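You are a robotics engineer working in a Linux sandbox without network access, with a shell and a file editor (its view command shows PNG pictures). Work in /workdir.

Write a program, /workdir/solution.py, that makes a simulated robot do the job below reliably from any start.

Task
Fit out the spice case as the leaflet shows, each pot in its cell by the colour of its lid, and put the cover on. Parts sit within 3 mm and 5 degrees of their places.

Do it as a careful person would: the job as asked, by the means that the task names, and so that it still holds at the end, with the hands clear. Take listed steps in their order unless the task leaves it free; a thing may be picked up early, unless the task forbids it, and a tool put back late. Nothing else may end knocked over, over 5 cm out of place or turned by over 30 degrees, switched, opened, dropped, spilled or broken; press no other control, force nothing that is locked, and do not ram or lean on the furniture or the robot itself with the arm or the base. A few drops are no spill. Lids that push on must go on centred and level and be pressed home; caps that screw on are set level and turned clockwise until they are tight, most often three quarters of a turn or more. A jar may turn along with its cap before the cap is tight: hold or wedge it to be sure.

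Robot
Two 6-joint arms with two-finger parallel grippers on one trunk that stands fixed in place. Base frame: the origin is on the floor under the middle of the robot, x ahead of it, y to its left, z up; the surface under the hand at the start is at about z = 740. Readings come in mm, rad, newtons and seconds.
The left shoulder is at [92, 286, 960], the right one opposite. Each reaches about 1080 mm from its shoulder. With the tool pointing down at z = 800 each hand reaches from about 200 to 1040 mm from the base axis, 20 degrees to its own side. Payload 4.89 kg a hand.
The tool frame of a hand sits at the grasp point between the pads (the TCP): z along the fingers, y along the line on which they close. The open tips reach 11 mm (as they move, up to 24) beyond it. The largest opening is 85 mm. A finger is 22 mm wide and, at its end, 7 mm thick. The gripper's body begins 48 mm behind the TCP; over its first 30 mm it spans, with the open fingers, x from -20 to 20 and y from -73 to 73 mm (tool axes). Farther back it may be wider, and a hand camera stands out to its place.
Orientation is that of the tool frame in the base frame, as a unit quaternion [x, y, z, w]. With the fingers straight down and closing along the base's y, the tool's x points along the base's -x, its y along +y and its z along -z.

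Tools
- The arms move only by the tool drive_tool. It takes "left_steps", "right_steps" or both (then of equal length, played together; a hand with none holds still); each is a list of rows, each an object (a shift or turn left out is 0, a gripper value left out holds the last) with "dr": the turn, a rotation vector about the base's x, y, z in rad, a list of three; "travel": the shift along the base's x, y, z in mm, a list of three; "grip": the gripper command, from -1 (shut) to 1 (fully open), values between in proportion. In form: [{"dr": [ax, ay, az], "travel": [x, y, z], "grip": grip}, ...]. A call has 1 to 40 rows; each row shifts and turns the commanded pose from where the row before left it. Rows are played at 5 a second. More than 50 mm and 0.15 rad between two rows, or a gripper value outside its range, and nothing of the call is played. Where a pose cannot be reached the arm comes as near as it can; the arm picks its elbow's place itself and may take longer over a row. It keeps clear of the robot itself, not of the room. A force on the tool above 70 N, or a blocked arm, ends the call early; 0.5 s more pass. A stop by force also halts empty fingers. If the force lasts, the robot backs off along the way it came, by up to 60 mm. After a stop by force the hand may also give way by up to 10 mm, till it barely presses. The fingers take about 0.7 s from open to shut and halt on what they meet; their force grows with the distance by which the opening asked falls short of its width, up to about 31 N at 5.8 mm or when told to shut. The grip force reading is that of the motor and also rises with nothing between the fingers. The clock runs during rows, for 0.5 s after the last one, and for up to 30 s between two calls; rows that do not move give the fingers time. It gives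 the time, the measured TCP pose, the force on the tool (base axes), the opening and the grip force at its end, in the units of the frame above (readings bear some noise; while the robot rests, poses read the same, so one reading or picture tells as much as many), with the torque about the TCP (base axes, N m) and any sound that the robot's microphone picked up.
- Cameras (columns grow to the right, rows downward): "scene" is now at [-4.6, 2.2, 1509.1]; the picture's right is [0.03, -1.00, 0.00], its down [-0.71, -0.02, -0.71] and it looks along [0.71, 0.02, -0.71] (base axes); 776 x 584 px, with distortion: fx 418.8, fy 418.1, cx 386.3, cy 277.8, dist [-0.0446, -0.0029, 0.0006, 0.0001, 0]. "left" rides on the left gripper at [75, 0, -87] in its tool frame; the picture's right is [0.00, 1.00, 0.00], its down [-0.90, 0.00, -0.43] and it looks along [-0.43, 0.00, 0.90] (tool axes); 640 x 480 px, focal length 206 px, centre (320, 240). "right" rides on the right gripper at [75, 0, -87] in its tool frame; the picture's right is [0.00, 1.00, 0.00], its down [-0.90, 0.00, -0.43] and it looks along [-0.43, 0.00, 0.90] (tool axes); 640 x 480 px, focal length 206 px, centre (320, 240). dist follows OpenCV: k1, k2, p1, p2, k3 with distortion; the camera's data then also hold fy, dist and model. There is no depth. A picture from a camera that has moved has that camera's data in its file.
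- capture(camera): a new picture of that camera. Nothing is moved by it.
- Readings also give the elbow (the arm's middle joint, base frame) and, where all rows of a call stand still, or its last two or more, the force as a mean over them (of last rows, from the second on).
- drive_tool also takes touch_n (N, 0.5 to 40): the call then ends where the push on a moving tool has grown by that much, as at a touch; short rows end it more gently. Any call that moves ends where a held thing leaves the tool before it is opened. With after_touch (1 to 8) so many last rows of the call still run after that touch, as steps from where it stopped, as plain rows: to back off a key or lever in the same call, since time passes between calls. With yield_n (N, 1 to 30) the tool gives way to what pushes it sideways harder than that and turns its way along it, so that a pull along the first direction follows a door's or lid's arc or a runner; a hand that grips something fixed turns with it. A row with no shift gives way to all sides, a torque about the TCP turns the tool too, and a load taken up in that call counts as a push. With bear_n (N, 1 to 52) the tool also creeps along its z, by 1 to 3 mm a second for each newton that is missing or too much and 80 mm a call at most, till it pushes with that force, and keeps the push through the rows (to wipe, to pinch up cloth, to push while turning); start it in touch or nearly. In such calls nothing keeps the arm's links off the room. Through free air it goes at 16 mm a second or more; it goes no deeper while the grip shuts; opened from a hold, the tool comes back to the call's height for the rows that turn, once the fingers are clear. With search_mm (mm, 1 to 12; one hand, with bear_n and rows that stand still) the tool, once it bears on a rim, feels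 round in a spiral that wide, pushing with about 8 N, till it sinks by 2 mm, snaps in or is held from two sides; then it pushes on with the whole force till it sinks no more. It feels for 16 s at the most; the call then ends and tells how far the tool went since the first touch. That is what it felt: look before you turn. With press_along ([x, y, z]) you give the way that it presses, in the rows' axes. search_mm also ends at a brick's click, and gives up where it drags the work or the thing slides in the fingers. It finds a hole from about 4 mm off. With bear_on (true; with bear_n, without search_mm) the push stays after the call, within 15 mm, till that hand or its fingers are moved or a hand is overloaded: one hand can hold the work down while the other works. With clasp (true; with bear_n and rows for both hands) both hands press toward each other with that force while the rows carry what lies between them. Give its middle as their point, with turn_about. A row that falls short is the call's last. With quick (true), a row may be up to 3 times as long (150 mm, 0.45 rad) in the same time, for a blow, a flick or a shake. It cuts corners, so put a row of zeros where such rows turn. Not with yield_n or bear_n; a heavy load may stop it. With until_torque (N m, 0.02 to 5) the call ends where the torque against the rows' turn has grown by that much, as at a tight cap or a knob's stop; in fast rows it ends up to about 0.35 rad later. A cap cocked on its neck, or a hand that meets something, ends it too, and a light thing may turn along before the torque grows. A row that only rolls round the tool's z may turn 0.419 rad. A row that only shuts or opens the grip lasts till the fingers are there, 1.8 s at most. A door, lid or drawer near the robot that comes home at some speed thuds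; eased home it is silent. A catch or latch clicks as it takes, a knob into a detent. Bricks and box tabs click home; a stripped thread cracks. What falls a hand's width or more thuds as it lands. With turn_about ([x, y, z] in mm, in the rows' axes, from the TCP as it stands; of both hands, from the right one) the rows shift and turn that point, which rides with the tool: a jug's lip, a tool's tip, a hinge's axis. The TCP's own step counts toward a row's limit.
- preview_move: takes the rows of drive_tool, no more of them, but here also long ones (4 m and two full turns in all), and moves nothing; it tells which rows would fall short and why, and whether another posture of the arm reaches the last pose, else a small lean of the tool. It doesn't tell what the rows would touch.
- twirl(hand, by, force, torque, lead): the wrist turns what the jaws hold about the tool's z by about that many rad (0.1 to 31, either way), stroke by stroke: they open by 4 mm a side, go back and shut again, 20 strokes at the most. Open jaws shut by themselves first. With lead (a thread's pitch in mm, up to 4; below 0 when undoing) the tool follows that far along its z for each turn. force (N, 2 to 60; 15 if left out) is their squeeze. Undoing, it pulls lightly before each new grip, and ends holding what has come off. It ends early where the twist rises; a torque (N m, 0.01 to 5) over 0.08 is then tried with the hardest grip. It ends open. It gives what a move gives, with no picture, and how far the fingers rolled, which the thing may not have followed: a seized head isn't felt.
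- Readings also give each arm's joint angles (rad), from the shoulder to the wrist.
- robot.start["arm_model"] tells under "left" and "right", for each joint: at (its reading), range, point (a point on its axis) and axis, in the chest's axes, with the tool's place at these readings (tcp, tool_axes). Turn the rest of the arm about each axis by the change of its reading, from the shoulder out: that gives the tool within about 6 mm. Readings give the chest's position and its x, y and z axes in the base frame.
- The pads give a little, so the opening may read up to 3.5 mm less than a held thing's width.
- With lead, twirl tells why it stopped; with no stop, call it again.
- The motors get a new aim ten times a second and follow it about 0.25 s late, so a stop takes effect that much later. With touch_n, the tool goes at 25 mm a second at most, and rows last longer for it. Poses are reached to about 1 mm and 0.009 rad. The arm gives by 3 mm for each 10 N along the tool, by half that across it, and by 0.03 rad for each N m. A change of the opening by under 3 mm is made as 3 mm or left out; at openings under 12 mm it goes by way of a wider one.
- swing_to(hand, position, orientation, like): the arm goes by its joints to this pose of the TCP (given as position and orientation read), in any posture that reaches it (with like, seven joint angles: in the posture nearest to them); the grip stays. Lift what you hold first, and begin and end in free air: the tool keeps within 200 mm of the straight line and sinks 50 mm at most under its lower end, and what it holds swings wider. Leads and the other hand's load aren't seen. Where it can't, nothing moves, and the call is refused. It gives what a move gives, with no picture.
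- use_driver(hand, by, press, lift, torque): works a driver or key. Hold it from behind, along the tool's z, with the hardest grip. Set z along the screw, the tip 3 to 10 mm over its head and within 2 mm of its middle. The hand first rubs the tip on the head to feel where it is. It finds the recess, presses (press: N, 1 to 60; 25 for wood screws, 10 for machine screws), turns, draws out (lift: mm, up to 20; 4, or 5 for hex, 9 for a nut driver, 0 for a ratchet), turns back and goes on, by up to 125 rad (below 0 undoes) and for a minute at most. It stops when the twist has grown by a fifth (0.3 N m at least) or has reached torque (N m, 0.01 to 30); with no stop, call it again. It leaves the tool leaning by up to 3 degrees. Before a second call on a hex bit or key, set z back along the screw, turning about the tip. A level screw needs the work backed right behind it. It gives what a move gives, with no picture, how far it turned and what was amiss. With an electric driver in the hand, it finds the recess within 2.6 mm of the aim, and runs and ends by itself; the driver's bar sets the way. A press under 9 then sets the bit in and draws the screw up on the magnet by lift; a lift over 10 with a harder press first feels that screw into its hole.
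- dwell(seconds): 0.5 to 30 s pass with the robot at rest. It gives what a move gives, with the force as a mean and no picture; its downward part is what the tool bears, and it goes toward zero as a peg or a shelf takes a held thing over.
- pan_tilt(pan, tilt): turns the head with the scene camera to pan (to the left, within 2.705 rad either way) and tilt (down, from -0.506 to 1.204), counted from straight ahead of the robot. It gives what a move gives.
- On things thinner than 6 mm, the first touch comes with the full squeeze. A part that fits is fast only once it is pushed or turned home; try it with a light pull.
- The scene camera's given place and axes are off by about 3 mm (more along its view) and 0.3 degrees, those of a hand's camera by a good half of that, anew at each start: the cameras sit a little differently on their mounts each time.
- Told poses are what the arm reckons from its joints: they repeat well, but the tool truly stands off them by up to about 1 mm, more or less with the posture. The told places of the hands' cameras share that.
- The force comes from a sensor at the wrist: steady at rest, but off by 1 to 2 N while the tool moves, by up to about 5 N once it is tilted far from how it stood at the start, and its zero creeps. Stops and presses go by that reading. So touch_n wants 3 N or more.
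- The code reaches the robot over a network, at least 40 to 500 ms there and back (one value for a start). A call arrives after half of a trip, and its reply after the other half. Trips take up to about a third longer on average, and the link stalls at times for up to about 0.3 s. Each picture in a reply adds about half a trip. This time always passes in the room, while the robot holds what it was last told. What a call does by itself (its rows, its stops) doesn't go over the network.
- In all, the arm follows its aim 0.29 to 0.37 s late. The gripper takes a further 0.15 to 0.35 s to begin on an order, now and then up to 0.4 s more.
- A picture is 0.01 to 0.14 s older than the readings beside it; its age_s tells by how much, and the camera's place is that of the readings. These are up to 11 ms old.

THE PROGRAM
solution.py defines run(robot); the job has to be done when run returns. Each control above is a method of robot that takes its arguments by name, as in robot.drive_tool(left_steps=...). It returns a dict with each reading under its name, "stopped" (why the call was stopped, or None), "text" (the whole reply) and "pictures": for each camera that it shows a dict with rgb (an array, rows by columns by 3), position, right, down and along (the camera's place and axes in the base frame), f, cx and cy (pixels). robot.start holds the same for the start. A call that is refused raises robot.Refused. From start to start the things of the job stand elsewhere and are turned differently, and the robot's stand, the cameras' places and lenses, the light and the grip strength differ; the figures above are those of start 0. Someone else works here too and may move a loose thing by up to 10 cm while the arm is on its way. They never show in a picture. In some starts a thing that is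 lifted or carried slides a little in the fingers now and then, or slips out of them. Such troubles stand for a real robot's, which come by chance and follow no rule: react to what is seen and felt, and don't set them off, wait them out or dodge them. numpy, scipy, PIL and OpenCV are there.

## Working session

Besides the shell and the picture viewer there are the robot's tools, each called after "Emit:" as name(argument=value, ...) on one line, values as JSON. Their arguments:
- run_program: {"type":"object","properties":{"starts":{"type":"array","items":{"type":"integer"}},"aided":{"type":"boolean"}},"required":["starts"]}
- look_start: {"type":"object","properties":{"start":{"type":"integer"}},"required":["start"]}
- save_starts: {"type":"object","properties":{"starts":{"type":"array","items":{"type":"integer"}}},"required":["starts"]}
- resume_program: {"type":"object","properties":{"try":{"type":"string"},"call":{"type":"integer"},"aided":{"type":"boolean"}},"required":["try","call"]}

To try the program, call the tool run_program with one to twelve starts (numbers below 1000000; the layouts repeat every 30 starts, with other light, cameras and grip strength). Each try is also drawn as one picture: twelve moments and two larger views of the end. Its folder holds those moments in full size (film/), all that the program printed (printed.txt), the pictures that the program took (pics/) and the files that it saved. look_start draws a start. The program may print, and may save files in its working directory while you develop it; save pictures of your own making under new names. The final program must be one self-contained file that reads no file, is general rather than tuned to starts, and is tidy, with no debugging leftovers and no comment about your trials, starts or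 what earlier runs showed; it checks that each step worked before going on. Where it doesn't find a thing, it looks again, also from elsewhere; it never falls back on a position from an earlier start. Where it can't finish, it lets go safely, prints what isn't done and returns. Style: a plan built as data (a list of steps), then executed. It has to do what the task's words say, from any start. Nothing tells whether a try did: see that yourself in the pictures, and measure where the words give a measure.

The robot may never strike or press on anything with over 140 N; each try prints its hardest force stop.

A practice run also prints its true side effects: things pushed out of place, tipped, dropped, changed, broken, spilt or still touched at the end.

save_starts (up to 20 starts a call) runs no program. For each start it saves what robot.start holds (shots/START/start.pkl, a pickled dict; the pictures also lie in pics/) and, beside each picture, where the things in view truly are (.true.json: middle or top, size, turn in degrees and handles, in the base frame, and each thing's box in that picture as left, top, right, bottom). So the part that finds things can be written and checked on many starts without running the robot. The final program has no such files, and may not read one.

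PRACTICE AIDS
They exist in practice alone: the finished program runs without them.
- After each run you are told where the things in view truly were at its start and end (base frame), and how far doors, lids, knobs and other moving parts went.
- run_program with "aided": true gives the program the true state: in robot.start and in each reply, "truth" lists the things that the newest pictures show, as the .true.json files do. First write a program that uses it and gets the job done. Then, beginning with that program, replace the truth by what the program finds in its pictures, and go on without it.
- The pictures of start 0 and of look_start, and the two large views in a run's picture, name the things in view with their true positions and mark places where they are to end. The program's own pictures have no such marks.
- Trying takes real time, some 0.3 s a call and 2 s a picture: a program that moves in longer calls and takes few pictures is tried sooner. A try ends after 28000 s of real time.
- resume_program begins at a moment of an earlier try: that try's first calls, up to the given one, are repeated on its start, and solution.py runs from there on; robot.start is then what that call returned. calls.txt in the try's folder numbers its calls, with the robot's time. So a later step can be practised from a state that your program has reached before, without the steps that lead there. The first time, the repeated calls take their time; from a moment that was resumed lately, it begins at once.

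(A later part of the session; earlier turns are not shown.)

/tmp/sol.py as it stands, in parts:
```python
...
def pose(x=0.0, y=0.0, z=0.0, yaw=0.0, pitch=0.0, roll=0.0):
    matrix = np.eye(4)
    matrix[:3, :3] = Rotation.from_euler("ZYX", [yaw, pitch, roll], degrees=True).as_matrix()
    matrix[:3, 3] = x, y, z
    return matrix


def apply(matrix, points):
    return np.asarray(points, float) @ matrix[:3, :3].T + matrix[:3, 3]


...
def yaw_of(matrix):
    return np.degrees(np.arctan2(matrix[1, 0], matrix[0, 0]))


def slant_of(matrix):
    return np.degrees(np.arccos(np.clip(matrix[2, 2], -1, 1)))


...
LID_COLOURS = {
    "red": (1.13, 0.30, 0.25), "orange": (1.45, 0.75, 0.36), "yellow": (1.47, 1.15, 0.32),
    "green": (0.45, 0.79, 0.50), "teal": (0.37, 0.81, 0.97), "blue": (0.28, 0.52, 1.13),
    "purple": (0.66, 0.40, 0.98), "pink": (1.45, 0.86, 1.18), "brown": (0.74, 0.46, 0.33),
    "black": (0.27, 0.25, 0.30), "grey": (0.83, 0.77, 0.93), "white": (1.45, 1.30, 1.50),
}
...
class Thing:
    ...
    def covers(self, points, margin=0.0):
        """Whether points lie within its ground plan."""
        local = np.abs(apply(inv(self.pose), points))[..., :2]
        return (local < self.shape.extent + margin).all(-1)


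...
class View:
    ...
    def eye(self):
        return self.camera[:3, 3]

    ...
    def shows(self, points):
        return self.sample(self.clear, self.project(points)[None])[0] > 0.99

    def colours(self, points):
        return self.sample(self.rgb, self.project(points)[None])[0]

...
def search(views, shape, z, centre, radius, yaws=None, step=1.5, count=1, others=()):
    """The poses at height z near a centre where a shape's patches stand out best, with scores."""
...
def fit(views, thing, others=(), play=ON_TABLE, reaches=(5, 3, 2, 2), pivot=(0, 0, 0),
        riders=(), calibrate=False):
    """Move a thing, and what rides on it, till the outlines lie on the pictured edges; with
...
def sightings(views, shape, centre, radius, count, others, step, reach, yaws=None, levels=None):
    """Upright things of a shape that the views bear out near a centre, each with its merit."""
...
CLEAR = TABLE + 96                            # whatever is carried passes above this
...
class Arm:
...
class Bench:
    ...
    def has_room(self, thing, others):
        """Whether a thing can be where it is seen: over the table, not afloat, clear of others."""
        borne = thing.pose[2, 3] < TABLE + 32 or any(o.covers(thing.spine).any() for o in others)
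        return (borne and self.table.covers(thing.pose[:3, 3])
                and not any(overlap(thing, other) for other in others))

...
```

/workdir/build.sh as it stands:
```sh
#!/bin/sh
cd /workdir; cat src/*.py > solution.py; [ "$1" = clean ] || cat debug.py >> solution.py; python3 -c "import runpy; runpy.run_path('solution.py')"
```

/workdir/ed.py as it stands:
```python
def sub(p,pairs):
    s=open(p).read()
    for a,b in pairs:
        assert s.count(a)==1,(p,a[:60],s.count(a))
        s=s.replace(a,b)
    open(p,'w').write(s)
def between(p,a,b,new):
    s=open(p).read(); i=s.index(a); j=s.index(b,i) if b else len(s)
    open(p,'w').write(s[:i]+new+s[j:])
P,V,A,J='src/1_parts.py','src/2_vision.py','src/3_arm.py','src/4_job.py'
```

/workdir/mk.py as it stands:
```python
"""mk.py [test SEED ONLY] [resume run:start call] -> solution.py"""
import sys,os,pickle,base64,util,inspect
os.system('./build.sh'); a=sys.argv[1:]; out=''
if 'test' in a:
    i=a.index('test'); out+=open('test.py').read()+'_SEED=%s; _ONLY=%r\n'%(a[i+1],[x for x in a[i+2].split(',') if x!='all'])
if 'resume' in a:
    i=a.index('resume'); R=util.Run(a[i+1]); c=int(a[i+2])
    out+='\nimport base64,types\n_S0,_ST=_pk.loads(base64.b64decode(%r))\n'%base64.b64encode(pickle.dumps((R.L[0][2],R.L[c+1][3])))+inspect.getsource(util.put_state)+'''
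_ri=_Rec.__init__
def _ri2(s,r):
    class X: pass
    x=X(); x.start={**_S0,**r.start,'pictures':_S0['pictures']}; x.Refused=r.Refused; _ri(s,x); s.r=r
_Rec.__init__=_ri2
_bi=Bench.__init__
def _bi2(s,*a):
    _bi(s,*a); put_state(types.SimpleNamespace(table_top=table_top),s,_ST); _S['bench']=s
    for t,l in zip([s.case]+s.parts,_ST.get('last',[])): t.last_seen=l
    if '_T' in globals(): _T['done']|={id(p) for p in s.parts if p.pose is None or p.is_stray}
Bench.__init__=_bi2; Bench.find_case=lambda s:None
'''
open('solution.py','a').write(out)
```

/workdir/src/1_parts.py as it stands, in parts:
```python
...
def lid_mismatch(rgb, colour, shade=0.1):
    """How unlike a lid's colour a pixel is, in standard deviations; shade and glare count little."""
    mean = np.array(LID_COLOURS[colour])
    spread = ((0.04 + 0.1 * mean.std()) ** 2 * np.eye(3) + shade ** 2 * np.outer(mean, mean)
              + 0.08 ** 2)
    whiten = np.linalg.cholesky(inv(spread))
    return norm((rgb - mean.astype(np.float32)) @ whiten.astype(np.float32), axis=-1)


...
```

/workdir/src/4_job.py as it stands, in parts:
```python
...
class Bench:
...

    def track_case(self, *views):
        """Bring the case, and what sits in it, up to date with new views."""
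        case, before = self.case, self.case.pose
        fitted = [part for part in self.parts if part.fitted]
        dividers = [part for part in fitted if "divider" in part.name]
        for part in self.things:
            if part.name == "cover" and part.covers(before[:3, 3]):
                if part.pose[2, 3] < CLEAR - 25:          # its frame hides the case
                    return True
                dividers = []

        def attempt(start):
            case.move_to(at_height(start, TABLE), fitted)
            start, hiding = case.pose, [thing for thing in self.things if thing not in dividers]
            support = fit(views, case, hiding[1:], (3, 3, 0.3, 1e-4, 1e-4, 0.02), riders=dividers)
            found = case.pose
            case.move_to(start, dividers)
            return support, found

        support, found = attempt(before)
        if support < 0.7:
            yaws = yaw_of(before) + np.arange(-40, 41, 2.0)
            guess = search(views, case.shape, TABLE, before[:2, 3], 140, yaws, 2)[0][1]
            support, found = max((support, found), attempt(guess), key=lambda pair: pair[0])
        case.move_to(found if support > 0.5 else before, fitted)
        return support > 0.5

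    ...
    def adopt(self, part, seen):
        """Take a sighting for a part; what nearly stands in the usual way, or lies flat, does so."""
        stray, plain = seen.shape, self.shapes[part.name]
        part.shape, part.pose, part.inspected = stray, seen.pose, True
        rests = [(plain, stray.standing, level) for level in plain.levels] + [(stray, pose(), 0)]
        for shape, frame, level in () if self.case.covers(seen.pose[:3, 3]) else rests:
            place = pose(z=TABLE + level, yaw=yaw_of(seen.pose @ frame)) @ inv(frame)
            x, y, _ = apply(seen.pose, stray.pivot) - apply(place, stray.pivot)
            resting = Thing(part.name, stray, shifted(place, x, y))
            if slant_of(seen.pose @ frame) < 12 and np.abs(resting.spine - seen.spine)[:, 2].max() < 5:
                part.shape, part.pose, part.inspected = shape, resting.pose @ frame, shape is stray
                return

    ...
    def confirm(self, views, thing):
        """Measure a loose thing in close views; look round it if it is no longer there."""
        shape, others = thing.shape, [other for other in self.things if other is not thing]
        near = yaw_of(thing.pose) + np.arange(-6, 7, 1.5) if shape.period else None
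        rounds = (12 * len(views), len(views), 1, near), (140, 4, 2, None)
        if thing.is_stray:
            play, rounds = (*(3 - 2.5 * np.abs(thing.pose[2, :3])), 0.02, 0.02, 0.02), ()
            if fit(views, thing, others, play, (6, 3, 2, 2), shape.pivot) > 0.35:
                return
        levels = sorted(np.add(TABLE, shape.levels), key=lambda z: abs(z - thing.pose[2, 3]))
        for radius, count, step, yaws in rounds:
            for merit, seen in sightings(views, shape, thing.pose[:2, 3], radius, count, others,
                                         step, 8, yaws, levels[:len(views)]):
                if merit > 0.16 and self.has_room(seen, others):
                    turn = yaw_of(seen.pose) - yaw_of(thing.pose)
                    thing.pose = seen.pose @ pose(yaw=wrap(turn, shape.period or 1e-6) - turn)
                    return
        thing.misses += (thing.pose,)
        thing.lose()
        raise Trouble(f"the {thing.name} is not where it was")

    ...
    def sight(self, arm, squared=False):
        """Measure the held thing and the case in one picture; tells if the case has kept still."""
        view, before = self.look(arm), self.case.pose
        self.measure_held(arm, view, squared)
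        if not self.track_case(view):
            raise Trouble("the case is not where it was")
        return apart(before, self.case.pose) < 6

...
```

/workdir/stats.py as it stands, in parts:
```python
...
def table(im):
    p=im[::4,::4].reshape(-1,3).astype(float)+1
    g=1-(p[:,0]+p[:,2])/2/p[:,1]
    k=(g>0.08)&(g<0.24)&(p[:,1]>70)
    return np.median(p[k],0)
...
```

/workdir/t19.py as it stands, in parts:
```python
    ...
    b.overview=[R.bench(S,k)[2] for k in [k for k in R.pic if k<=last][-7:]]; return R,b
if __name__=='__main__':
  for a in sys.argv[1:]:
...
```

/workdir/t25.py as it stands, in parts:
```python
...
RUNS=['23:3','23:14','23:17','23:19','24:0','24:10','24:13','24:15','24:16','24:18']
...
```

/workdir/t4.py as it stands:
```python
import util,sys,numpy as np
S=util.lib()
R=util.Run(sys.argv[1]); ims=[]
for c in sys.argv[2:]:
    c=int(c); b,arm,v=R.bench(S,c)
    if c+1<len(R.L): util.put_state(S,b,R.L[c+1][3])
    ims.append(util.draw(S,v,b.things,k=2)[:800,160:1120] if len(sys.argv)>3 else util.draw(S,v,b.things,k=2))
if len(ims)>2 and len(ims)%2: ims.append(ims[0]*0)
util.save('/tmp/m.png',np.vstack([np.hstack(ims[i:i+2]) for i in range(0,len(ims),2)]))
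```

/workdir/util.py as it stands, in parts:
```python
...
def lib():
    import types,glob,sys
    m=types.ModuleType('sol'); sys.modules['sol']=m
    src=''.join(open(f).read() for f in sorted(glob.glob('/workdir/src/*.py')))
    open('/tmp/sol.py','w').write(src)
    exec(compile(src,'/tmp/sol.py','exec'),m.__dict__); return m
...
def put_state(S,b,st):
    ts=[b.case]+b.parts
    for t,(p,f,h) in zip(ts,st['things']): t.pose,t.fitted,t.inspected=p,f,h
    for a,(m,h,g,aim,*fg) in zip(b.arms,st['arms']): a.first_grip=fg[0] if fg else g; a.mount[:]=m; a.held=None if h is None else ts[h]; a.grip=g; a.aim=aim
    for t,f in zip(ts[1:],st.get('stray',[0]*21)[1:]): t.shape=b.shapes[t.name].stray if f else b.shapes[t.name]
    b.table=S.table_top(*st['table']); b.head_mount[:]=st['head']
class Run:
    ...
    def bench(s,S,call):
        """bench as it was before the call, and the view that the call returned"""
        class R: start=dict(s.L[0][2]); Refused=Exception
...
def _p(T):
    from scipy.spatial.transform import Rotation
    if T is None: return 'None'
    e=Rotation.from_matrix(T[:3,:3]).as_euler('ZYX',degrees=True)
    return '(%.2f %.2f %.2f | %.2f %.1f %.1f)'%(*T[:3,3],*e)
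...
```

```bash
cd /workdir && awk '/^\[c(44[5-9]|4[5-7][0-9]) /' runs/024_start13/printed.txt | cut -c1-170; rm -f /tmp/m.png; python3 t4.py 24:13 454 457
```

```text
[c445 p120 t988]   case change (0.09 -0.14 -0.01 | -0.01 0.0 -0.0) sup 0.84 True
[c445 p120 t988]   seat tube True (-0.08 -0.46 0.38 | -0.21 -0.1 0.0) sup 0.96 looks 1
[c445 p120 t988] STEP cover (0.00 0.00 36.00 | 0.00 0.0 0.0)
[c445 p120 t988]   pick right cost 0.5 (0.00 0.00 75.62 | 0.00 0.0 0.0) 180 180
[c448 p121 t996]   confirm cover (736.81 -464.18 739.35 | -20.39 0.0 -0.0) moved (4.60 0.64 0.14 | -0.00 0.0 -0.0) [0.35]
[c451 p121 t1004]   picked True 27.6 24.8
[c454 p122 t1013]   held change (-3.30 0.88 0.56 | -0.37 -0.2 0.7) sup 0.89 0.91 27.6 at (649.91 -162.99 836.40 | 85.72 -0.3 0.5)
[c454 p122 t1013]   case change (0.13 1.10 -0.05 | 0.39 -0.0 -0.0) sup 0.71 True
[c457 p123 t1018]   held change (3.55 0.31 -0.16 | 0.00 0.1 -0.2) sup 0.54 0.60 27.6 at (651.92 -156.37 792.00 | 86.32 -0.0 -0.3)
[c457 p123 t1018]   case change (0.00 -0.00 0.00 | 0.00 0.0 0.0) sup 0.27 True
[c460 p123 t1025]   lined 3 (0.32 -0.08 -0.71 | 0.36 0.1 -0.3) [-1.   0.6 -3.1] [-0.07 -0.17  0.  ]
[c461 p123 t1027]   lowered () (0.19 0.22 7.59 | 0.36 0.2 -0.3) [ 0.82  1.16 -1.8 ] [-0.22  0.07  0.  ]
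[c462 p124 t1027]   held change (-0.42 -1.75 -1.95 | 0.07 -0.2 -0.1) sup 0.51 0.56 27.6 at (653.60 -160.91 781.83 | 86.39 -0.2 -0.4)
[c462 p124 t1027]   case change (0.00 -0.00 0.00 | 0.00 0.0 0.0) sup 0.19 True
[c465 p125 t1032]   held change (-3.06 1.55 2.13 | -0.07 0.1 0.4) sup 0.89 0.92 27.6 at (651.08 -162.98 837.94 | 86.31 -0.2 -0.1)
[c465 p125 t1032]   case change (-0.96 0.02 -0.06 | -0.37 0.0 -0.0) sup 0.31 True
[c468 p126 t1038]   held change (3.03 -0.97 -2.14 | 0.10 -0.1 -0.7) sup 0.61 0.62 27.6 at (653.80 -156.18 790.28 | 85.94 -0.2 -1.2)
[c468 p126 t1038]   case change (0.00 0.00 0.00 | -0.00 0.0 0.0) sup 0.29 True
[c473 p126 t1050]   lined 5 (0.05 -0.29 -0.02 | 0.35 -0.1 -0.3) [-0.4  0.7 -3.4] [-0.08 -0.09  0.01]
[c474 p126 t1052]   lowered () (1.62 0.45 -1.72 | 0.35 -0.3 -0.2) [ 3.6   0.08 -4.9 ] [-0.1  -0.05 -0.01]
[c477 p127 t1056]   case change (0.00 0.00 0.00 | -0.00 0.0 0.0) sup 0.29 True
[c477 p127 t1056]   seat cover True (-1.28 -0.74 -3.38 | 0.02 -0.1 -0.8) sup 0.73 looks 1
[c478 p127 t1061] END real 871 cpu 43
```

View /tmp/m.png

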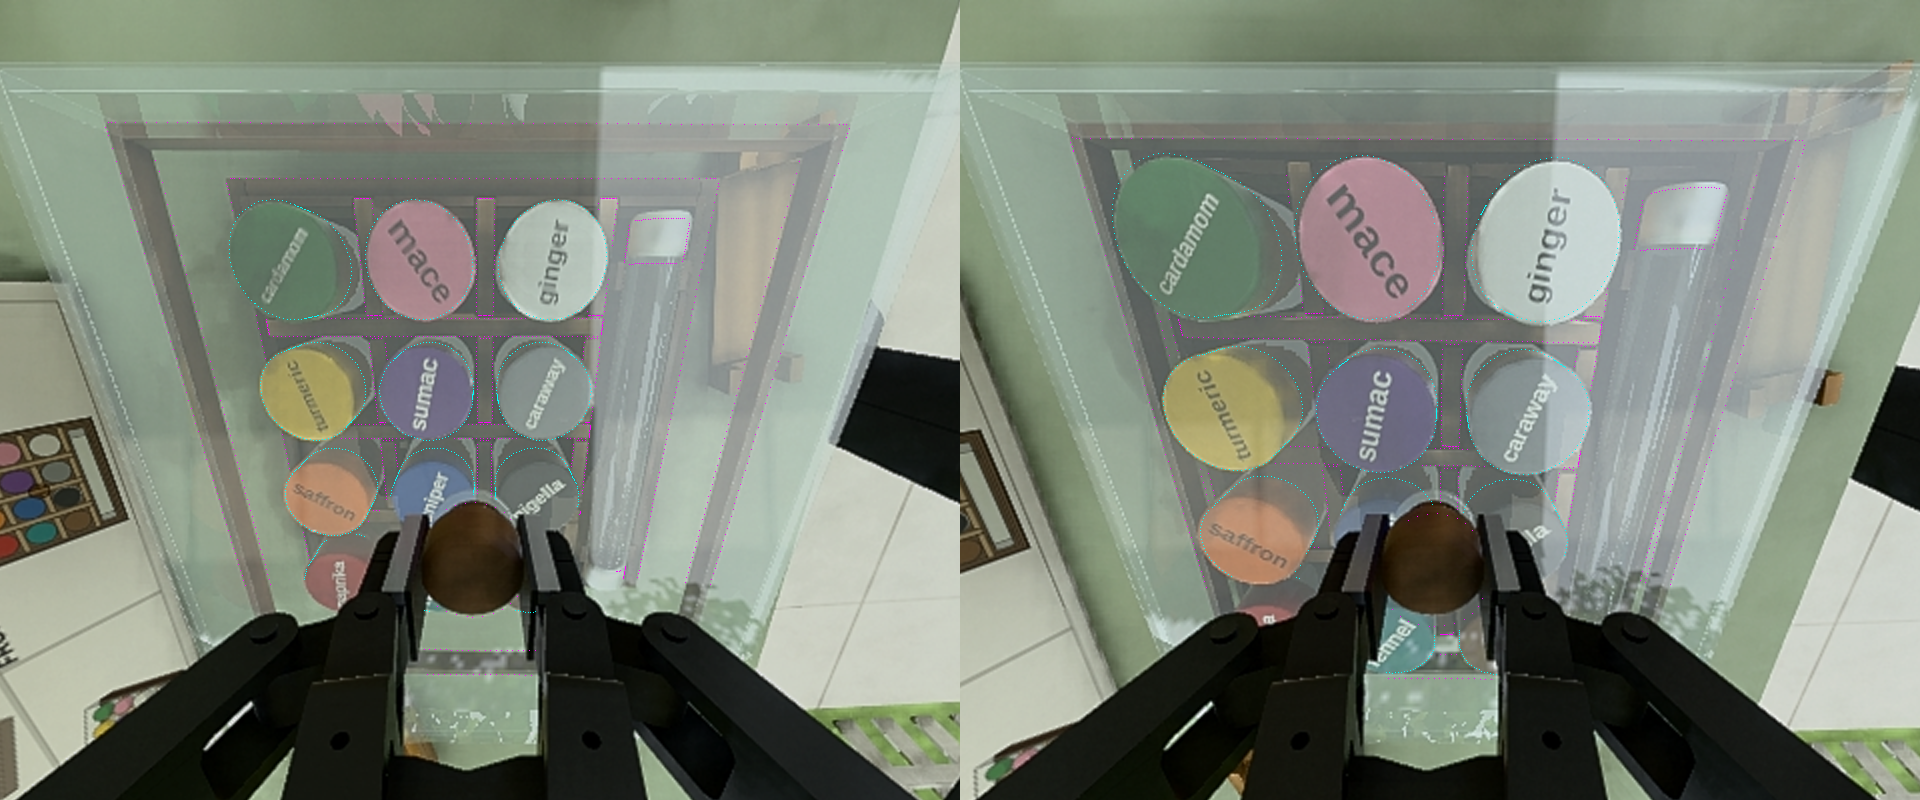

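```bash
cd /workdir && python3 - <<'E'
from ed import *
sub(J,[('''    def track_case(self, *views):
        """Bring the case, and what sits in it, up to date with new views."""
        case, before = self.case, self.case.pose
        fitted = [part for part in self.parts if part.fitted]
        dividers = [part for part in fitted if "divider" in part.name]
        for part in self.things:
            if part.name == "cover" and part.covers(before[:3, 3]):
                if part.pose[2, 3] < CLEAR - 25:          # its frame hides the case
                    return True
                dividers = []
''','''    def is_covered(self, below=CLEAR - 25):
        """Whether the cover is over the case; by default, so low that their edges run together."""
        return any(part.name == "cover" and part.covers(self.case.pose[:3, 3])
                   and part.pose[2, 3] < below for part in self.things)

    def track_case(self, *views):
        """Bring the case, and what sits in it, up to date with new views."""
        if self.is_covered():
            return True
        case, before = self.case, self.case.pose
        fitted = [part for part in self.parts if part.fitted]
        dividers = [part for part in fitted if "divider" in part.name and not self.is_covered(np.inf)]
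'''),
('''tells if the case has kept still."""
        view, before''','''tells if the case has kept still."""
        if self.is_covered():
            return True
        view, before''')])
E
grep -n 'short divider\|! ' runs/024_start18/printed.txt | cut -c1-170 | head -32; rm -f /tmp/m.png; python3 t4.py 24:18 167 169
```

```text
11:[c35 p16 t72]      short divider (610.01 -382.84 758.35 | 75.87 -0.0 -0.0) [0.48, 0.44, 0.26, 0.26, 0.24, 0.24, 0.18, 0.08, 0.08, 0.06, 0.06, 0.06]
12:[c35 p16 t72]      short divider (641.14 -390.97 758.01 | 75.81 -0.0 -0.0) [0.48, 0.44, 0.26, 0.26, 0.24, 0.24, 0.18, 0.08, 0.08, 0.06, 0.06, 0.06]
13:[c35 p16 t72]      short divider (579.18 -375.13 758.39 | 76.00 -0.0 -0.0) [0.48, 0.44, 0.26, 0.26, 0.24, 0.24, 0.18, 0.08, 0.08, 0.06, 0.06, 0.06]
76:[c124 p43 t244] STEP short divider (-53.00 18.75 8.00 | 90.00 0.0 0.0)
77:[c129 p45 t254]   confirm short divider (579.82 -375.05 758.35 | 75.83 -0.0 0.0) moved (0.24 -0.61 -0.04 | -0.17 0.0 0.0) [0.2]
81:[c131 p46 t258]   confirm short divider (579.43 -375.26 758.15 | -104.24 0.0 0.0) moved (0.30 -0.33 -0.19 | -0.07 -0.0 0.0) [0.53]
99:[c165 p51 t320]   seat short divider True (-0.58 0.67 0.82 | -0.22 0.1 -0.0) sup 1.00 looks 1
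100:[c165 p51 t320] STEP short divider (0.00 18.75 8.00 | 90.00 0.0 0.0)
101:[c169 p53 t325]   ! confirm the short divider is not where it was sup 0.12
102:[c169 p53 t325]   ! carry_out the short divider is not where it was sup 0.12
103:Trouble with the short divider: the short divider is not where it was.
105:[c191 p63 t378] STRAYS short divider [ 610. -383.]  []
106:[c191 p63 t378] strays short divider [ 610. -383.]  []
107:[c191 p63 t378] strays short divider [829. -42.]  []
109:[c191 p63 t378]      short divider (610.26 -383.00 758.52 | 75.83 -0.0 -0.0) [0.29, 0.11, 0.1, 0.09, 0.09]
110:[c191 p63 t378]      short divider (641.15 -391.04 758.35 | 75.86 0.0 -0.0) [0.29, 0.11, 0.1, 0.09, 0.09]
125:[c191 p63 t378] STEP short divider (0.00 18.75 8.00 | 90.00 0.0 0.0)
126:[c195 p65 t402]   confirm short divider (610.64 -383.12 758.58 | 75.81 -0.0 -0.0) moved (-0.02 -0.40 0.06 | -0.02 0.0 0.0) [0.18]
130:[c197 p66 t407]   confirm short divider (610.42 -382.88 758.42 | -104.29 -0.0 0.0) moved (-0.18 -0.28 -0.16 | -0.10 -0.0 -0.0) [0.47]
148:[c231 p71 t469]   seat short divider True (-0.52 -0.07 0.85 | 0.04 0.2 0.0) sup 1.00 looks 1
149:[c231 p71 t469] STEP short divider (53.00 18.75 8.00 | 90.00 0.0 0.0)
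150:[c235 p73 t474]   ! confirm the short divider is not where it was sup 0.22
151:[c235 p73 t474]   ! carry_out the short divider is not where it was sup 0.22
152:Trouble with the short divider: the short divider is not where it was.
154:[c257 p83 t526] STRAYS short divider [ 641. -391.] 0.11 (606.18 -360.10 736.76 | 75.74 -0.9 -24.1) []
155:[c263 p86 t545] STRAYS short divider [ 595. -358.]  []
156:[c263 p86 t545] strays short divider [ 641. -391.]  []
157:[c263 p86 t545] strays short divider [829. -42.]  []
160:[c270 p89 t580]      short divider (641.13 -391.05 758.20 | 75.84 0.0 -0.0) [0.28, 0.1, 0.08, 0.08, 0.06]
175:[c270 p89 t580] STEP short divider (53.00 18.75 8.00 | 90.00 0.0 0.0)
176:[c275 p91 t593]   confirm short divider (641.57 -390.96 758.38 | 75.86 -0.0 -0.0) moved (0.20 -0.40 0.18 | 0.03 -0.0 0.0) [0.17]
180:[c277 p92 t597]   confirm short divider (641.52 -390.44 757.94 | -104.24 0.0 0.0) moved (-0.49 -0.18 -0.44 | -0.10 0.0 -0.0) [0.51]
```

View /tmp/m.png

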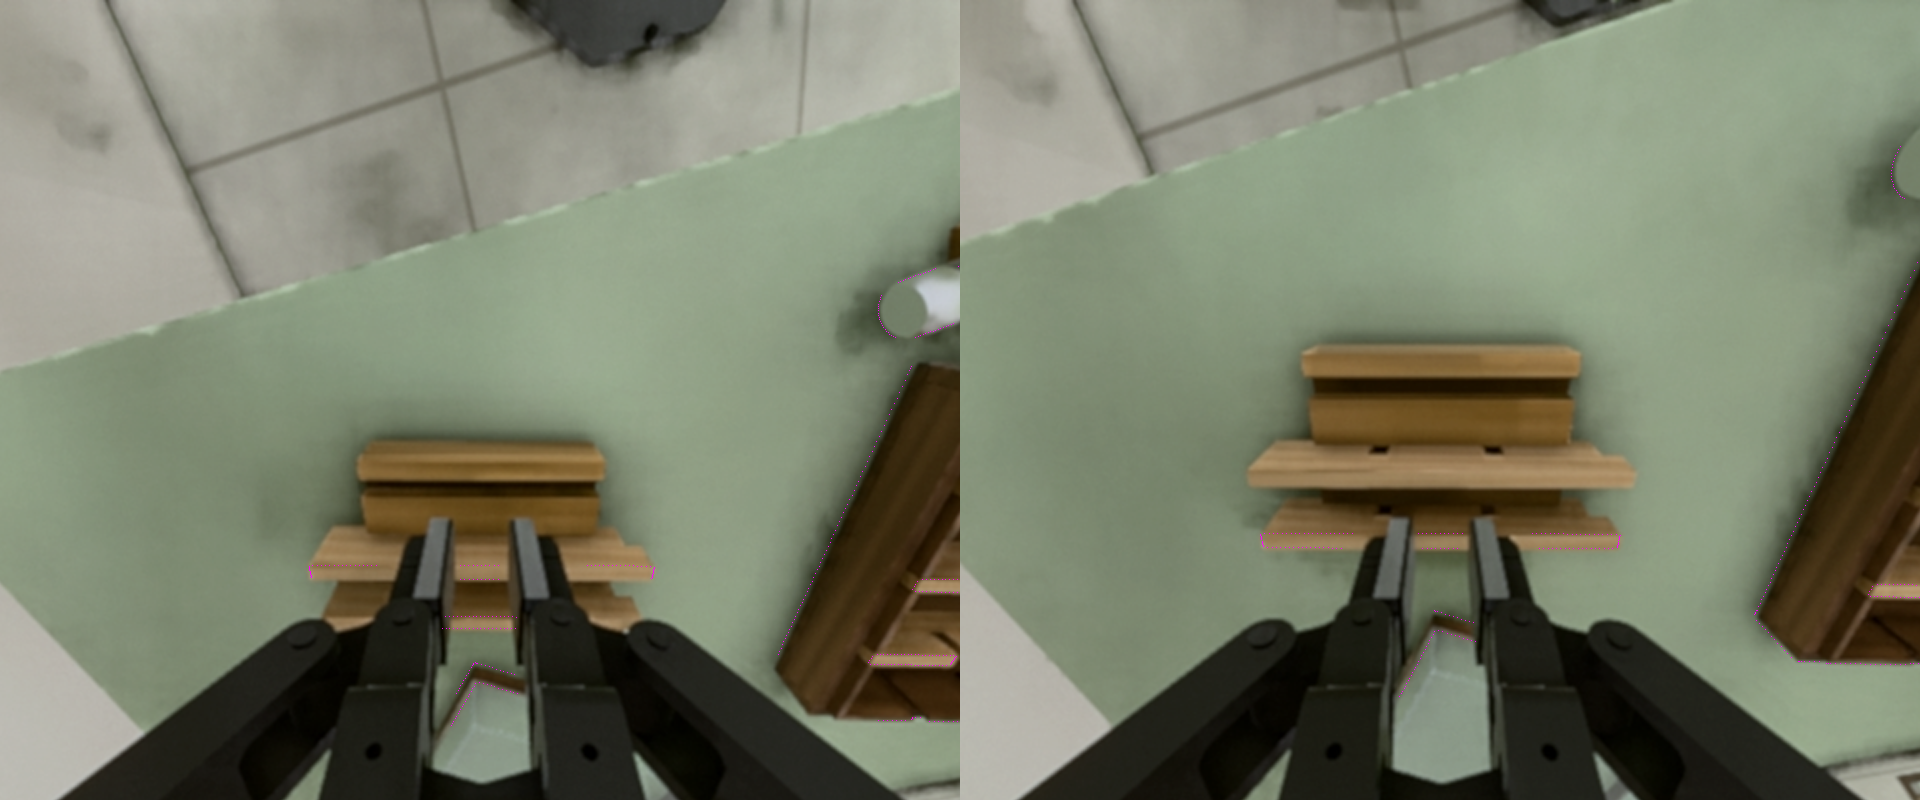

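```bash
cd /workdir && python3 - <<'E'
import util,numpy as np
S=util.lib(); R=util.Run('24:18')
for c in (169,235):
    b,_,v0=R.bench(S,c-2); v1=R.bench(S,c)[2]
    t=min((p for p in b.parts if p.name=='short divider' and not p.fitted),key=lambda p:p.pose[0,3]); o=[x for x in b.things if x is not t]
    yaws=S.yaw_of(t.pose)+np.arange(-6,7,1.5)
    print([(round(s,2),util._p(np.linalg.inv(t.pose)@p)) for s,p in S.search([v0,v1],t.shape,758,t.pose[:2,3],24,yaws,1,2)])
    print([(round(s,2),util._p(np.linalg.inv(t.pose)@p.pose)) for s,p in S.sightings([v0,v1],t.shape,t.pose[:2,3],24,2,o,1,8,yaws)], S.fit([v0,v1],t,o))
E
sed -n 1,30p runs/024_start16/printed.txt | grep -i 'yellow\|teal' | cut -c1-200; rm -f /tmp/m.png; python3 t4.py 24:16 38 40; cp /tmp/m.png /tmp/a.png; python3 t4.py 24:15 94 96; python3 -c "
import cv2,numpy as np; cv2.imwrite('/tmp/m.png',cv2.resize(np.vstack([cv2.imread('/tmp/a.png'),cv2.imread('/tmp/m.png')]),None,fx=0.8,fy=0.8,interpolation=cv2.INTER_AREA))"
```

```text
[(np.float64(0.28), '(-0.24 0.97 -0.35 | 0.00 0.0 0.0)'), (np.float64(0.01), '(-0.20 -23.77 -0.35 | -6.00 0.0 0.0)')]
[(np.float64(0.14), '(0.07 -0.82 0.29 | -0.04 0.0 0.0)')] 0.49375078
[(np.float64(0.29), '(-0.24 0.97 -0.35 | -0.00 -0.0 0.0)'), (np.float64(0.0), '(-5.30 -19.90 -0.35 | -0.00 -0.0 0.0)')]
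[(np.float64(0.15), '(0.22 -0.71 -0.10 | 0.11 -0.0 0.0)'), (np.float64(0.07), '(9.76 -9.85 -18.30 | 0.09 -0.0 0.0)')] 0.5387721
[c36 p16 t81] strays yellow pot [931.  56.] 0.27 (638.17 297.36 737.70 | 71.27 3.7 -0.0) [0.27, 0.27, 0.27, 0.24]
[c42 p19 t114] STRAYS yellow pot [646. 319.] 0.54 (632.27 313.61 741.14 | -59.94 14.8 0.1) [0.53, 0.51, 0.48, 0.48]
[c42 p19 t114]     FALLEN yellow pot (646.62 288.73 767.70 | -60.24 -75.2 0.3) None
[c42 p19 t114]      teal pot (629.78 414.34 739.48 | 0.00 -0.0 -0.0) [0.53]
```

View /tmp/m.png

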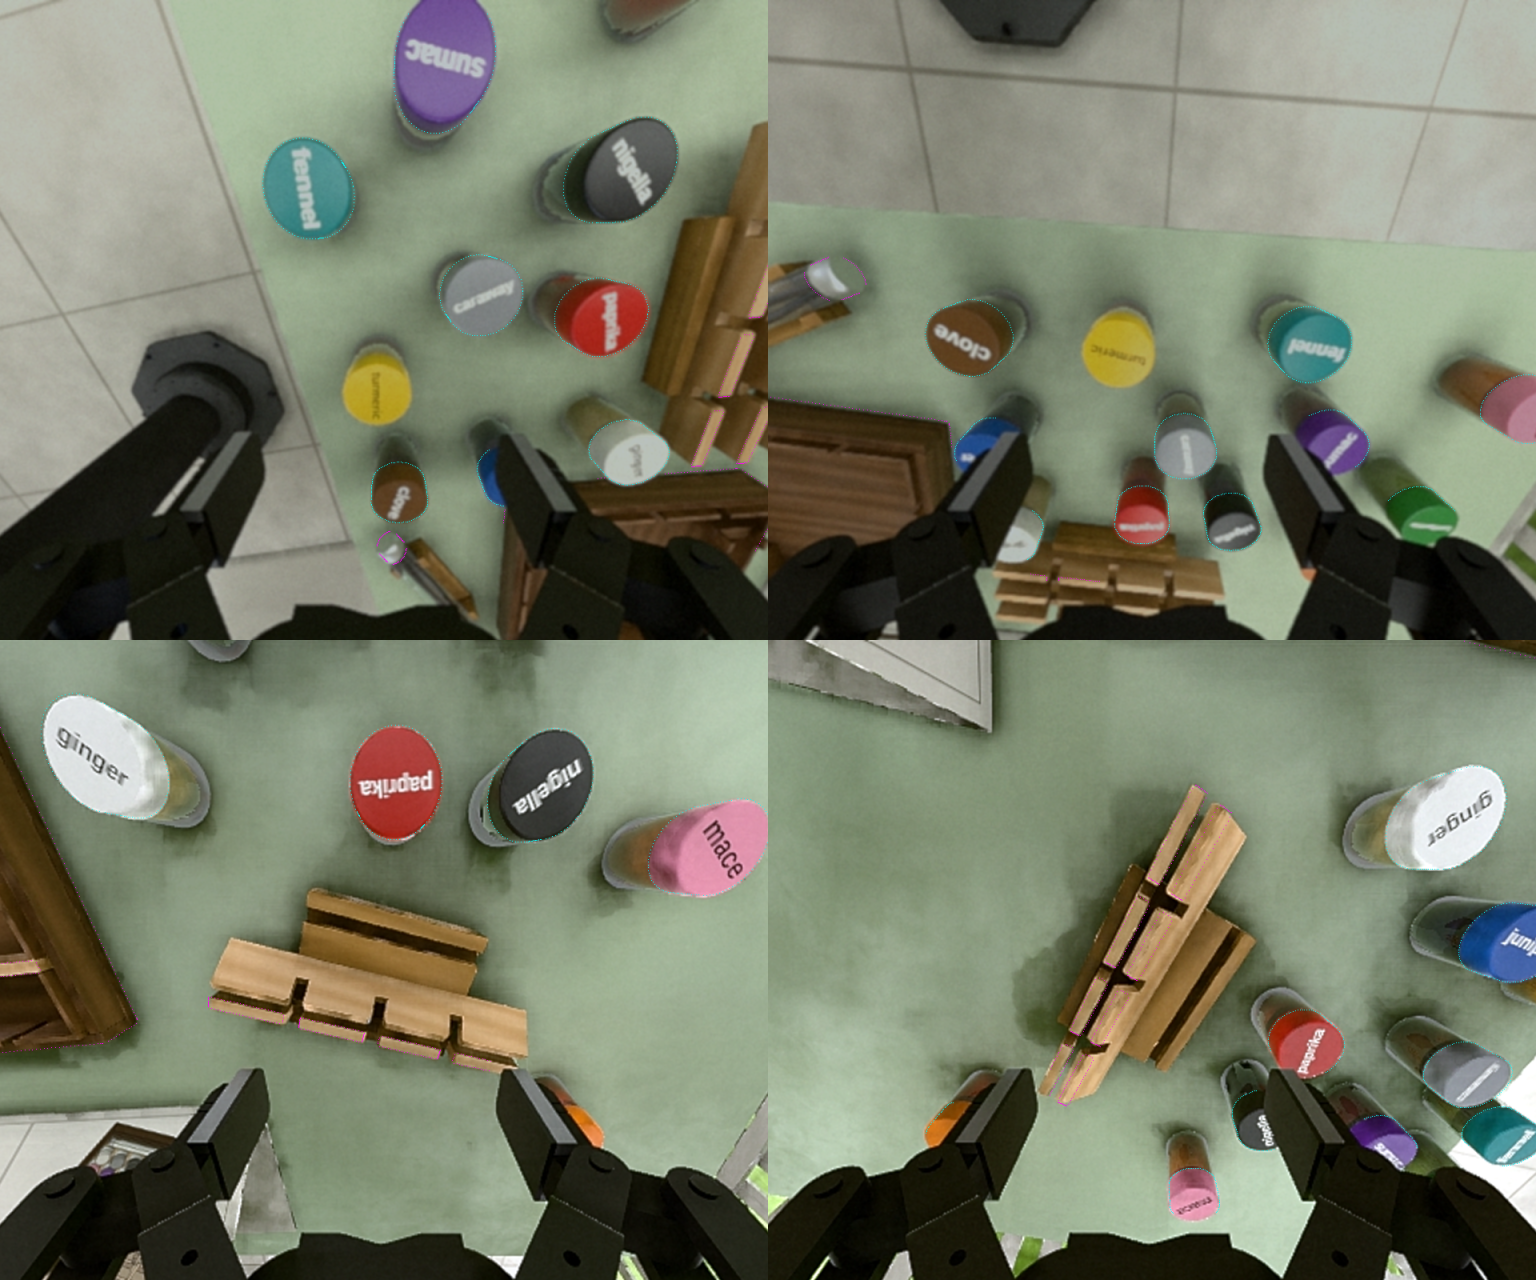

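```bash
cd /workdir && sed -n 1,25p t19.py | cut -c1-220; cat > t30.py <<'E'
import util,numpy as np,sys
S=util.lib()
def first(rn):
    R=util.Run(rn); cs=[c for c in sorted(R.pic) if c>20][:7]
    b,_,_=R.bench(S,cs[-1]); vs=[R.bench(S,c)[2] for c in cs]; b.overview=vs; return R,b,vs
NAMES=dict(paprika='red',saffron='orange',turmeric='yellow',cardamom='green',fennel='teal',juniper='blue',sumac='purple',mace='pink',clove='brown',nigella='black',caraway='grey',ginger='white')
if __name__=='__main__':
  from t25 import RUNS
  print(' '*6,' '.join('%-5s'%c[:5] for c in S.LID_COLOURS))
  for rn in RUNS:
    R,b,vs=first(rn); util.put_state(S,b,R.L[50][3]); o=[]
    for p in b.parts[6:18]:
        c=(p.pose@p.shape.standing if p.is_stray else p.pose)[:2,3]; sh=b.shapes[p.name]
        sc,q=S.search(vs,sh,740,c,25,None,3)[0]; t=S.Thing('p',sh,q); su=S.fit(vs,t,[b.case],S.ON_TABLE,(3,3,2,2)); o.append('%02d/%02d'%(100*sc,100*su))
        if 'yellow' in p.name: col=np.median([np.median(v.colours(S.apply(t.pose,[(12*np.cos(a),12*np.sin(a),65) for a in range(12)])),0) for v in vs if v.shows(S.apply(t.pose,[(0,0,65)]))[0]],0)
    print('%-6s'%rn,' '.join(o),col)
E
python3 t30.py
```

```text
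import util,sys,numpy as np,time
from util import _p
S=util.lib()
def at(rn,c):
    R=util.Run(rn); b,_,_=R.bench(S,c+1); last=max(k for k in R.pic if k<=c and R.L[k][1]['camera']=='scene')
    b.overview=[R.bench(S,k)[2] for k in [k for k in R.pic if k<=last][-7:]]; return R,b
if __name__=='__main__':
  for a in sys.argv[1:]:
    rn,c=a.rsplit(':',1); R,b=at(rn,int(c))
    for p in b.parts:
        if p.is_stray and p.pose is not None:
            t=time.time(); c=b.plan_rescue(p); print(a,p.name,_p(p.pose))
            if c: print('    ',c.arm.side,_p(c.pick),'%.1f'%c.cost,c.lying,_p(c.spot),'%.1fs'%(time.time()-t))
            else: h=b.hindrance(p); print('    hindrance',h and (h.name,_p(h.pose)))
            for arm,hand,shift in b.shoves(p): print('    shove',arm.side,_p(hand),shift,any(b.grips_on(p,S.shifted(p.pose,*0.7*shift))))
            print('    %.1fs'%(time.time()-t))
       red   orang yello green teal  blue  purpl pink  brown black grey  white
23:3   31/79 44/82 38/78 66/87 56/92 50/96 60/91 74/89 48/85 43/74 43/65 65/85 [1.33 1.09 0.54]
23:14  40/90 76/92 71/82 71/89 63/98 55/92 64/96 71/93 51/87 54/82 50/73 65/88 [1.47 1.14 0.37]
23:17  52/82 74/85 72/72 63/76 58/75 53/91 63/77 71/75 50/83 56/69 35/65 70/84 [1.43 1.11 0.29]
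23:19  50/85 66/91 52/62 67/75 62/82 53/77 62/78 73/85 52/76 52/73 49/68 63/70 [1.36 1.08 0.42]
24:0   55/90 73/92 73/82 70/78 61/90 55/96 68/92 77/88 54/84 60/76 50/76 66/94 [1.5  1.16 0.27]
24:10  30/69 51/68 54/71 67/80 54/81 43/85 58/83 79/78 35/72 37/70 42/49 69/55 [1.44 1.18 0.48]
24:13  55/88 66/87 76/76 71/85 64/88 58/95 66/93 73/90 54/89 57/78 51/71 71/89 [1.44 1.1  0.27]
24:15  50/83 57/86 75/70 68/68 58/76 55/93 65/82 68/87 51/79 50/71 56/70 66/90 [1.41 1.1  0.23]
24:16  35/85 53/91 24/73 56/83 60/90 45/93 63/94 78/85 30/85 40/81 45/56 80/88 [1.35 1.13 0.64]
24:18  45/86 67/87 63/71 69/96 63/90 53/95 63/96 72/87 48/85 53/77 40/76 62/89 [1.37 1.1  0.36]
```

```bash
cd /workdir && cat > t31.py <<'E'
from t30 import *
from t25 import RUNS
from numpy.linalg import inv,norm
def mk(g,one,sh):
    def f(rgb,colour,shade=0.1):
        mean=np.array(S.LID_COLOURS[colour]); w=mean.max()-mean; mean=mean+sh*w
        spread=(0.04+0.1*mean.std())**2*np.eye(3)+shade**2*np.outer(mean,mean)+one**2+g**2*np.outer(w,w)
        return norm((rgb-mean.astype(np.float32))@np.linalg.cholesky(inv(spread)).astype(np.float32),axis=-1)
    return f
D=[]
for rn in RUNS:
    R,b,vs=first(rn); util.put_state(S,b,R.L[50][3]); D.append((b,vs))
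print(' '*16,' '.join('%-5s'%c[:5] for c in S.LID_COLOURS))
for par in ((0,.08,0),(.12,.08,0),(.15,.08,.04),(.2,.08,.05)):
    S.lid_mismatch=mk(*par); own=[];cross=[]
    for b,vs in D:
        o=[];x=[]
        for p in b.parts[6:18]:
            c=(p.pose@p.shape.standing if p.is_stray else p.pose)[:2,3]; sh=b.shapes[p.name]
            r=S.sightings(vs,sh,b.table.pose[:2,3],680,3,[b.case],3,3)
            o.append(max([m for m,t in r if norm(t.pose[:2,3]-c)<22]+[0])); x.append(max([m for m,t in r if norm(t.pose[:2,3]-c)>=22]+[0]))
        own.append(o);cross.append(x)
    for n,a in (('own min',np.min(own,0)),('own mean',np.mean(own,0)),('cross max',np.max(cross,0))): print('%-16s'%n,' '.join('%-5.2f'%v for v in a),par)
E
time python3 t31.py
```

```text
                 red   orang yello green teal  blue  purpl pink  brown black grey  white
own min          0.21  0.36  0.18  0.47  0.44  0.37  0.48  0.53  0.26  0.26  0.21  0.38  (0, 0.08, 0)
own mean         0.38  0.55  0.44  0.55  0.52  0.48  0.56  0.64  0.40  0.38  0.31  0.56  (0, 0.08, 0)
cross max        0.00  0.00  0.00  0.00  0.00  0.00  0.00  0.00  0.20  0.05  0.11  0.00  (0, 0.08, 0)
own min          0.26  0.43  0.37  0.45  0.43  0.43  0.46  0.49  0.29  0.26  0.18  0.36  (0.12, 0.08, 0)
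own mean         0.41  0.59  0.54  0.54  0.52  0.51  0.55  0.60  0.40  0.38  0.29  0.56  (0.12, 0.08, 0)
cross max        0.14  0.00  0.00  0.00  0.00  0.00  0.00  0.00  0.21  0.05  0.11  0.00  (0.12, 0.08, 0)
own min          0.28  0.42  0.45  0.44  0.43  0.42  0.44  0.47  0.31  0.26  0.16  0.35  (0.15, 0.08, 0.04)
own mean         0.41  0.58  0.56  0.53  0.52  0.52  0.53  0.57  0.41  0.38  0.26  0.55  (0.15, 0.08, 0.04)
cross max        0.21  0.00  0.00  0.00  0.00  0.00  0.00  0.00  0.21  0.05  0.11  0.00  (0.15, 0.08, 0.04)
own min          0.26  0.35  0.40  0.43  0.38  0.39  0.38  0.42  0.32  0.26  0.14  0.34  (0.2, 0.08, 0.05)
own mean         0.39  0.51  0.53  0.51  0.48  0.48  0.48  0.50  0.39  0.38  0.24  0.55  (0.2, 0.08, 0.05)
cross max        0.23  0.00  0.00  0.00  0.00  0.00  0.00  0.00  0.21  0.06  0.11  0.00  (0.2, 0.08, 0.05)
real	2m24.221s
user	2m5.853s
sys	0m19.423s
```

```bash
cd /workdir && python3 - <<'E'
from ed import *
sub(P,[('''    mean = np.array(LID_COLOURS[colour])
    spread = ((0.04 + 0.1 * mean.std()) ** 2 * np.eye(3) + shade ** 2 * np.outer(mean, mean)
              + 0.08 ** 2)
''','''    mean, white = np.array(LID_COLOURS[colour]), np.array(LID_COLOURS["white"])
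    glare = 0.12 * (white * (mean / white).max() - mean)
    spread = ((0.04 + 0.1 * mean.std()) ** 2 * np.eye(3) + shade ** 2 * np.outer(mean, mean)
              + np.outer(glare, glare) + 0.08 ** 2)
''')])
sub(J,[("""                if merit > 0.16 and self.has_room(seen, others):
""","""                unmoved = norm((seen.pose - thing.pose)[:3, 3]) < 3
                if merit + 0.06 * unmoved > 0.16 and self.has_room(seen, others):
"""),
("""            if slant_of(seen.pose @ frame) < 12 and np.abs(resting.spine - seen.spine)[:, 2].max() < 5:
""","""            if (slant_of(seen.pose @ frame) < (12 if plain.period else 22)
                    and np.abs(resting.spine - seen.spine)[:, 2].max() < 5):
""")])
E
awk '/^\[c(7[4-9]|[89][0-9]|1[0-9][0-9]) /' runs/024_start15/printed.txt | grep -v ' pot \|tube\|cover\|short\|case change' | cut -c1-190 | head -50
```

```text
[c74 p28 t161] TEXT ['stopped in row 9 (left hand): the held thing left the tool; the commanded pose is now the measured one']
[c74 p28 t161]   ! carry_out the long divider slipped out of the fingers sup 0.95
[c77 p29 t168]       TRUTH long divider [776. 289. 779.] -104.0 tilt 39
[c96 p38 t219] STRAYS long divider [767. 290.] 0.14 (768.69 289.03 776.48 | -101.18 -2.0 -54.4) [0.14]
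[c96 p38 t219] strays long divider [767. 290.]  []
[c96 p38 t219] strays long divider [783.   1.]  []
[c96 p38 t219] survey cpu 48.1
[c96 p38 t219]      long divider (782.42 286.46 758.18 | 75.90 -0.0 -0.0) [0.17, 0.07, 0.06]
[c96 p38 t219]      long divider (796.90 281.91 758.24 | 75.87 -0.0 0.0) [0.17, 0.07, 0.06]
[c96 p38 t219] STEP long divider (0.00 -5.50 8.00 | 0.00 0.0 0.0)
[c100 p40 t254]   confirm long divider (783.90 286.27 757.71 | 75.84 -0.0 0.0) moved (0.17 -1.48 -0.47 | -0.06 0.0 0.0) [0.16, 0.08, 0.05]
[c100 p40 t254]   evidence flip 0.00
[c104 p42 t261]   confirm long divider (797.50 282.74 757.97 | 75.90 0.0 0.0) moved (0.95 -0.38 -0.27 | 0.03 0.0 0.0) [0.4, 0.14, 0.1]
[c104 p42 t261]   evidence flip -0.90
[c110 p45 t275] STRAYS long divider [780. 287.] 0.13 (745.63 232.17 763.91 | -104.20 -0.4 -93.8) [0.12, 0.11, 0.1]
[c116 p48 t297] STRAYS long divider [763. 228.] 0.21 (774.41 341.26 763.72 | -104.02 -0.2 -96.6) [0.2, 0.18, 0.16, 0.16]
[c122 p51 t320] STRAYS long divider [791. 337.] 0.10 (806.86 341.12 785.05 | 76.11 0.1 -125.4) []
[c122 p51 t320] strays long divider [780. 287.]  []
[c122 p51 t320] strays long divider [783.   1.]  []
[c122 p51 t320]   pick left cost 0.9 (0.00 0.00 38.00 | 0.00 0.0 0.0) 0 0
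[c124 p52 t348]   confirm long divider (797.96 282.67 757.66 | 75.82 0.0 0.0) moved (0.04 -0.46 -0.31 | -0.08 0.0 -0.0) [0.45]
[c127 p52 t353]   ! pick_up the fingers met something on their way sup 0.95
[c127 p52 t353]   ! carry_out the fingers met something on their way sup 0.95
[c150 p62 t406] STRAYS long divider [780. 287.]  []
[c150 p62 t406] strays long divider [780. 287.]  []
[c150 p62 t406] strays long divider [783.   1.]  []
[c156 p65 t449] STRAYS long divider [798. 283.]  []
[c156 p65 t449] strays long divider [798. 283.]  []
[c156 p65 t449] strays long divider [783.   1.]  []
[c156 p65 t449] survey cpu 71.4
[c156 p65 t449]      long divider (760.59 291.86 758.24 | 76.04 0.0 -0.0) [0.42, 0.37, 0.09, 0.04]
[c156 p65 t449]      long divider (796.99 282.41 758.12 | 75.90 0.0 -0.0) [0.42, 0.37, 0.09, 0.04]
[c156 p65 t449] STEP long divider (0.00 -5.50 8.00 | 0.00 0.0 0.0)
[c160 p67 t486]   confirm long divider (761.14 292.02 757.86 | 76.01 0.0 -0.0) moved (0.29 -0.50 -0.38 | -0.03 -0.0 -0.0) [0.45, 0.16]
[c160 p67 t486]   evidence flip -0.08
[c160 p67 t486]   pick left cost 1.0 (0.00 0.00 38.00 | 0.00 0.0 0.0) 0 0
[c162 p68 t490]   confirm long divider (761.68 292.26 757.72 | 75.92 0.0 -0.0) moved (0.36 -0.46 -0.14 | -0.09 0.0 0.0) [0.71]
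[c165 p68 t496]   picked True 8.1 40.2
[c168 p69 t506]       TRUTH long divider [793. 284. 776.] -104.0 tilt 0
[c168 p69 t506]   held change (-0.28 -0.08 0.04 | -0.09 -0.2 0.0) sup 0.93 0.93 8.1 at (709.59 -38.42 836.23 | -84.03 -0.3 0.1)
[c171 p69 t513]   squared (-0.12 -0.00 -0.08 | -0.00 0.3 -0.0)
[c173 p70 t514]   held change (0.10 -0.01 0.06 | -0.01 -0.2 -0.0) sup 0.93 0.93 8.1 at (710.91 -39.36 799.93 | -84.05 -0.3 0.1)
[c179 p70 t525]   lined 6 (0.12 -0.01 0.02 | -0.06 -0.2 0.2) [-0.1  0.4 -0.2] [-0.03 -0.01  0.  ]
[c185 p73 t532]   felt 3 (1, False) <-0.2><-0.2><-0.9> (0.75 -0.06 25.32 | -0.13 -0.9 0.1) 0.6/0.11 0.3/0.05 3.6/-0.19
[c188 p74 t537]   held change (0.28 0.05 -0.03 | 0.02 0.0 -0.0) sup 0.86 0.92 8.1 at (709.93 -39.32 835.65 | -84.01 0.1 0.1)
[c191 p74 t544]   squared (0.21 -0.00 -0.07 | -0.00 -0.5 0.0)
[c193 p75 t545]   held change (-0.37 -0.02 0.13 | 0.01 -0.1 0.0) sup 0.93 0.93 8.1 at (710.23 -38.21 799.64 | -84.01 -0.0 0.2)
[c194 p75 t547]   lined 1 (-0.02 0.17 -0.61 | 0.04 0.1 0.2) [0.1 0.  0.6] [0.03 0.01 0.01]
```

```bash
cd /workdir && python3 - <<'E'
s=open('mk.py').read()
s=s.replace("if 'resume' in a:","""if 'short' in a:
    out+='''
_ai=Arm.__init__
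def _ai2(s,*a):
    _ai(s,*a); s.length-=%s
Arm.__init__=_ai2
'''%a[a.index('short')+1]
if 'resume' in a:""")
open('mk.py','w').write(s)
E
python3 mk.py short 28
```

```text
(no output)
```

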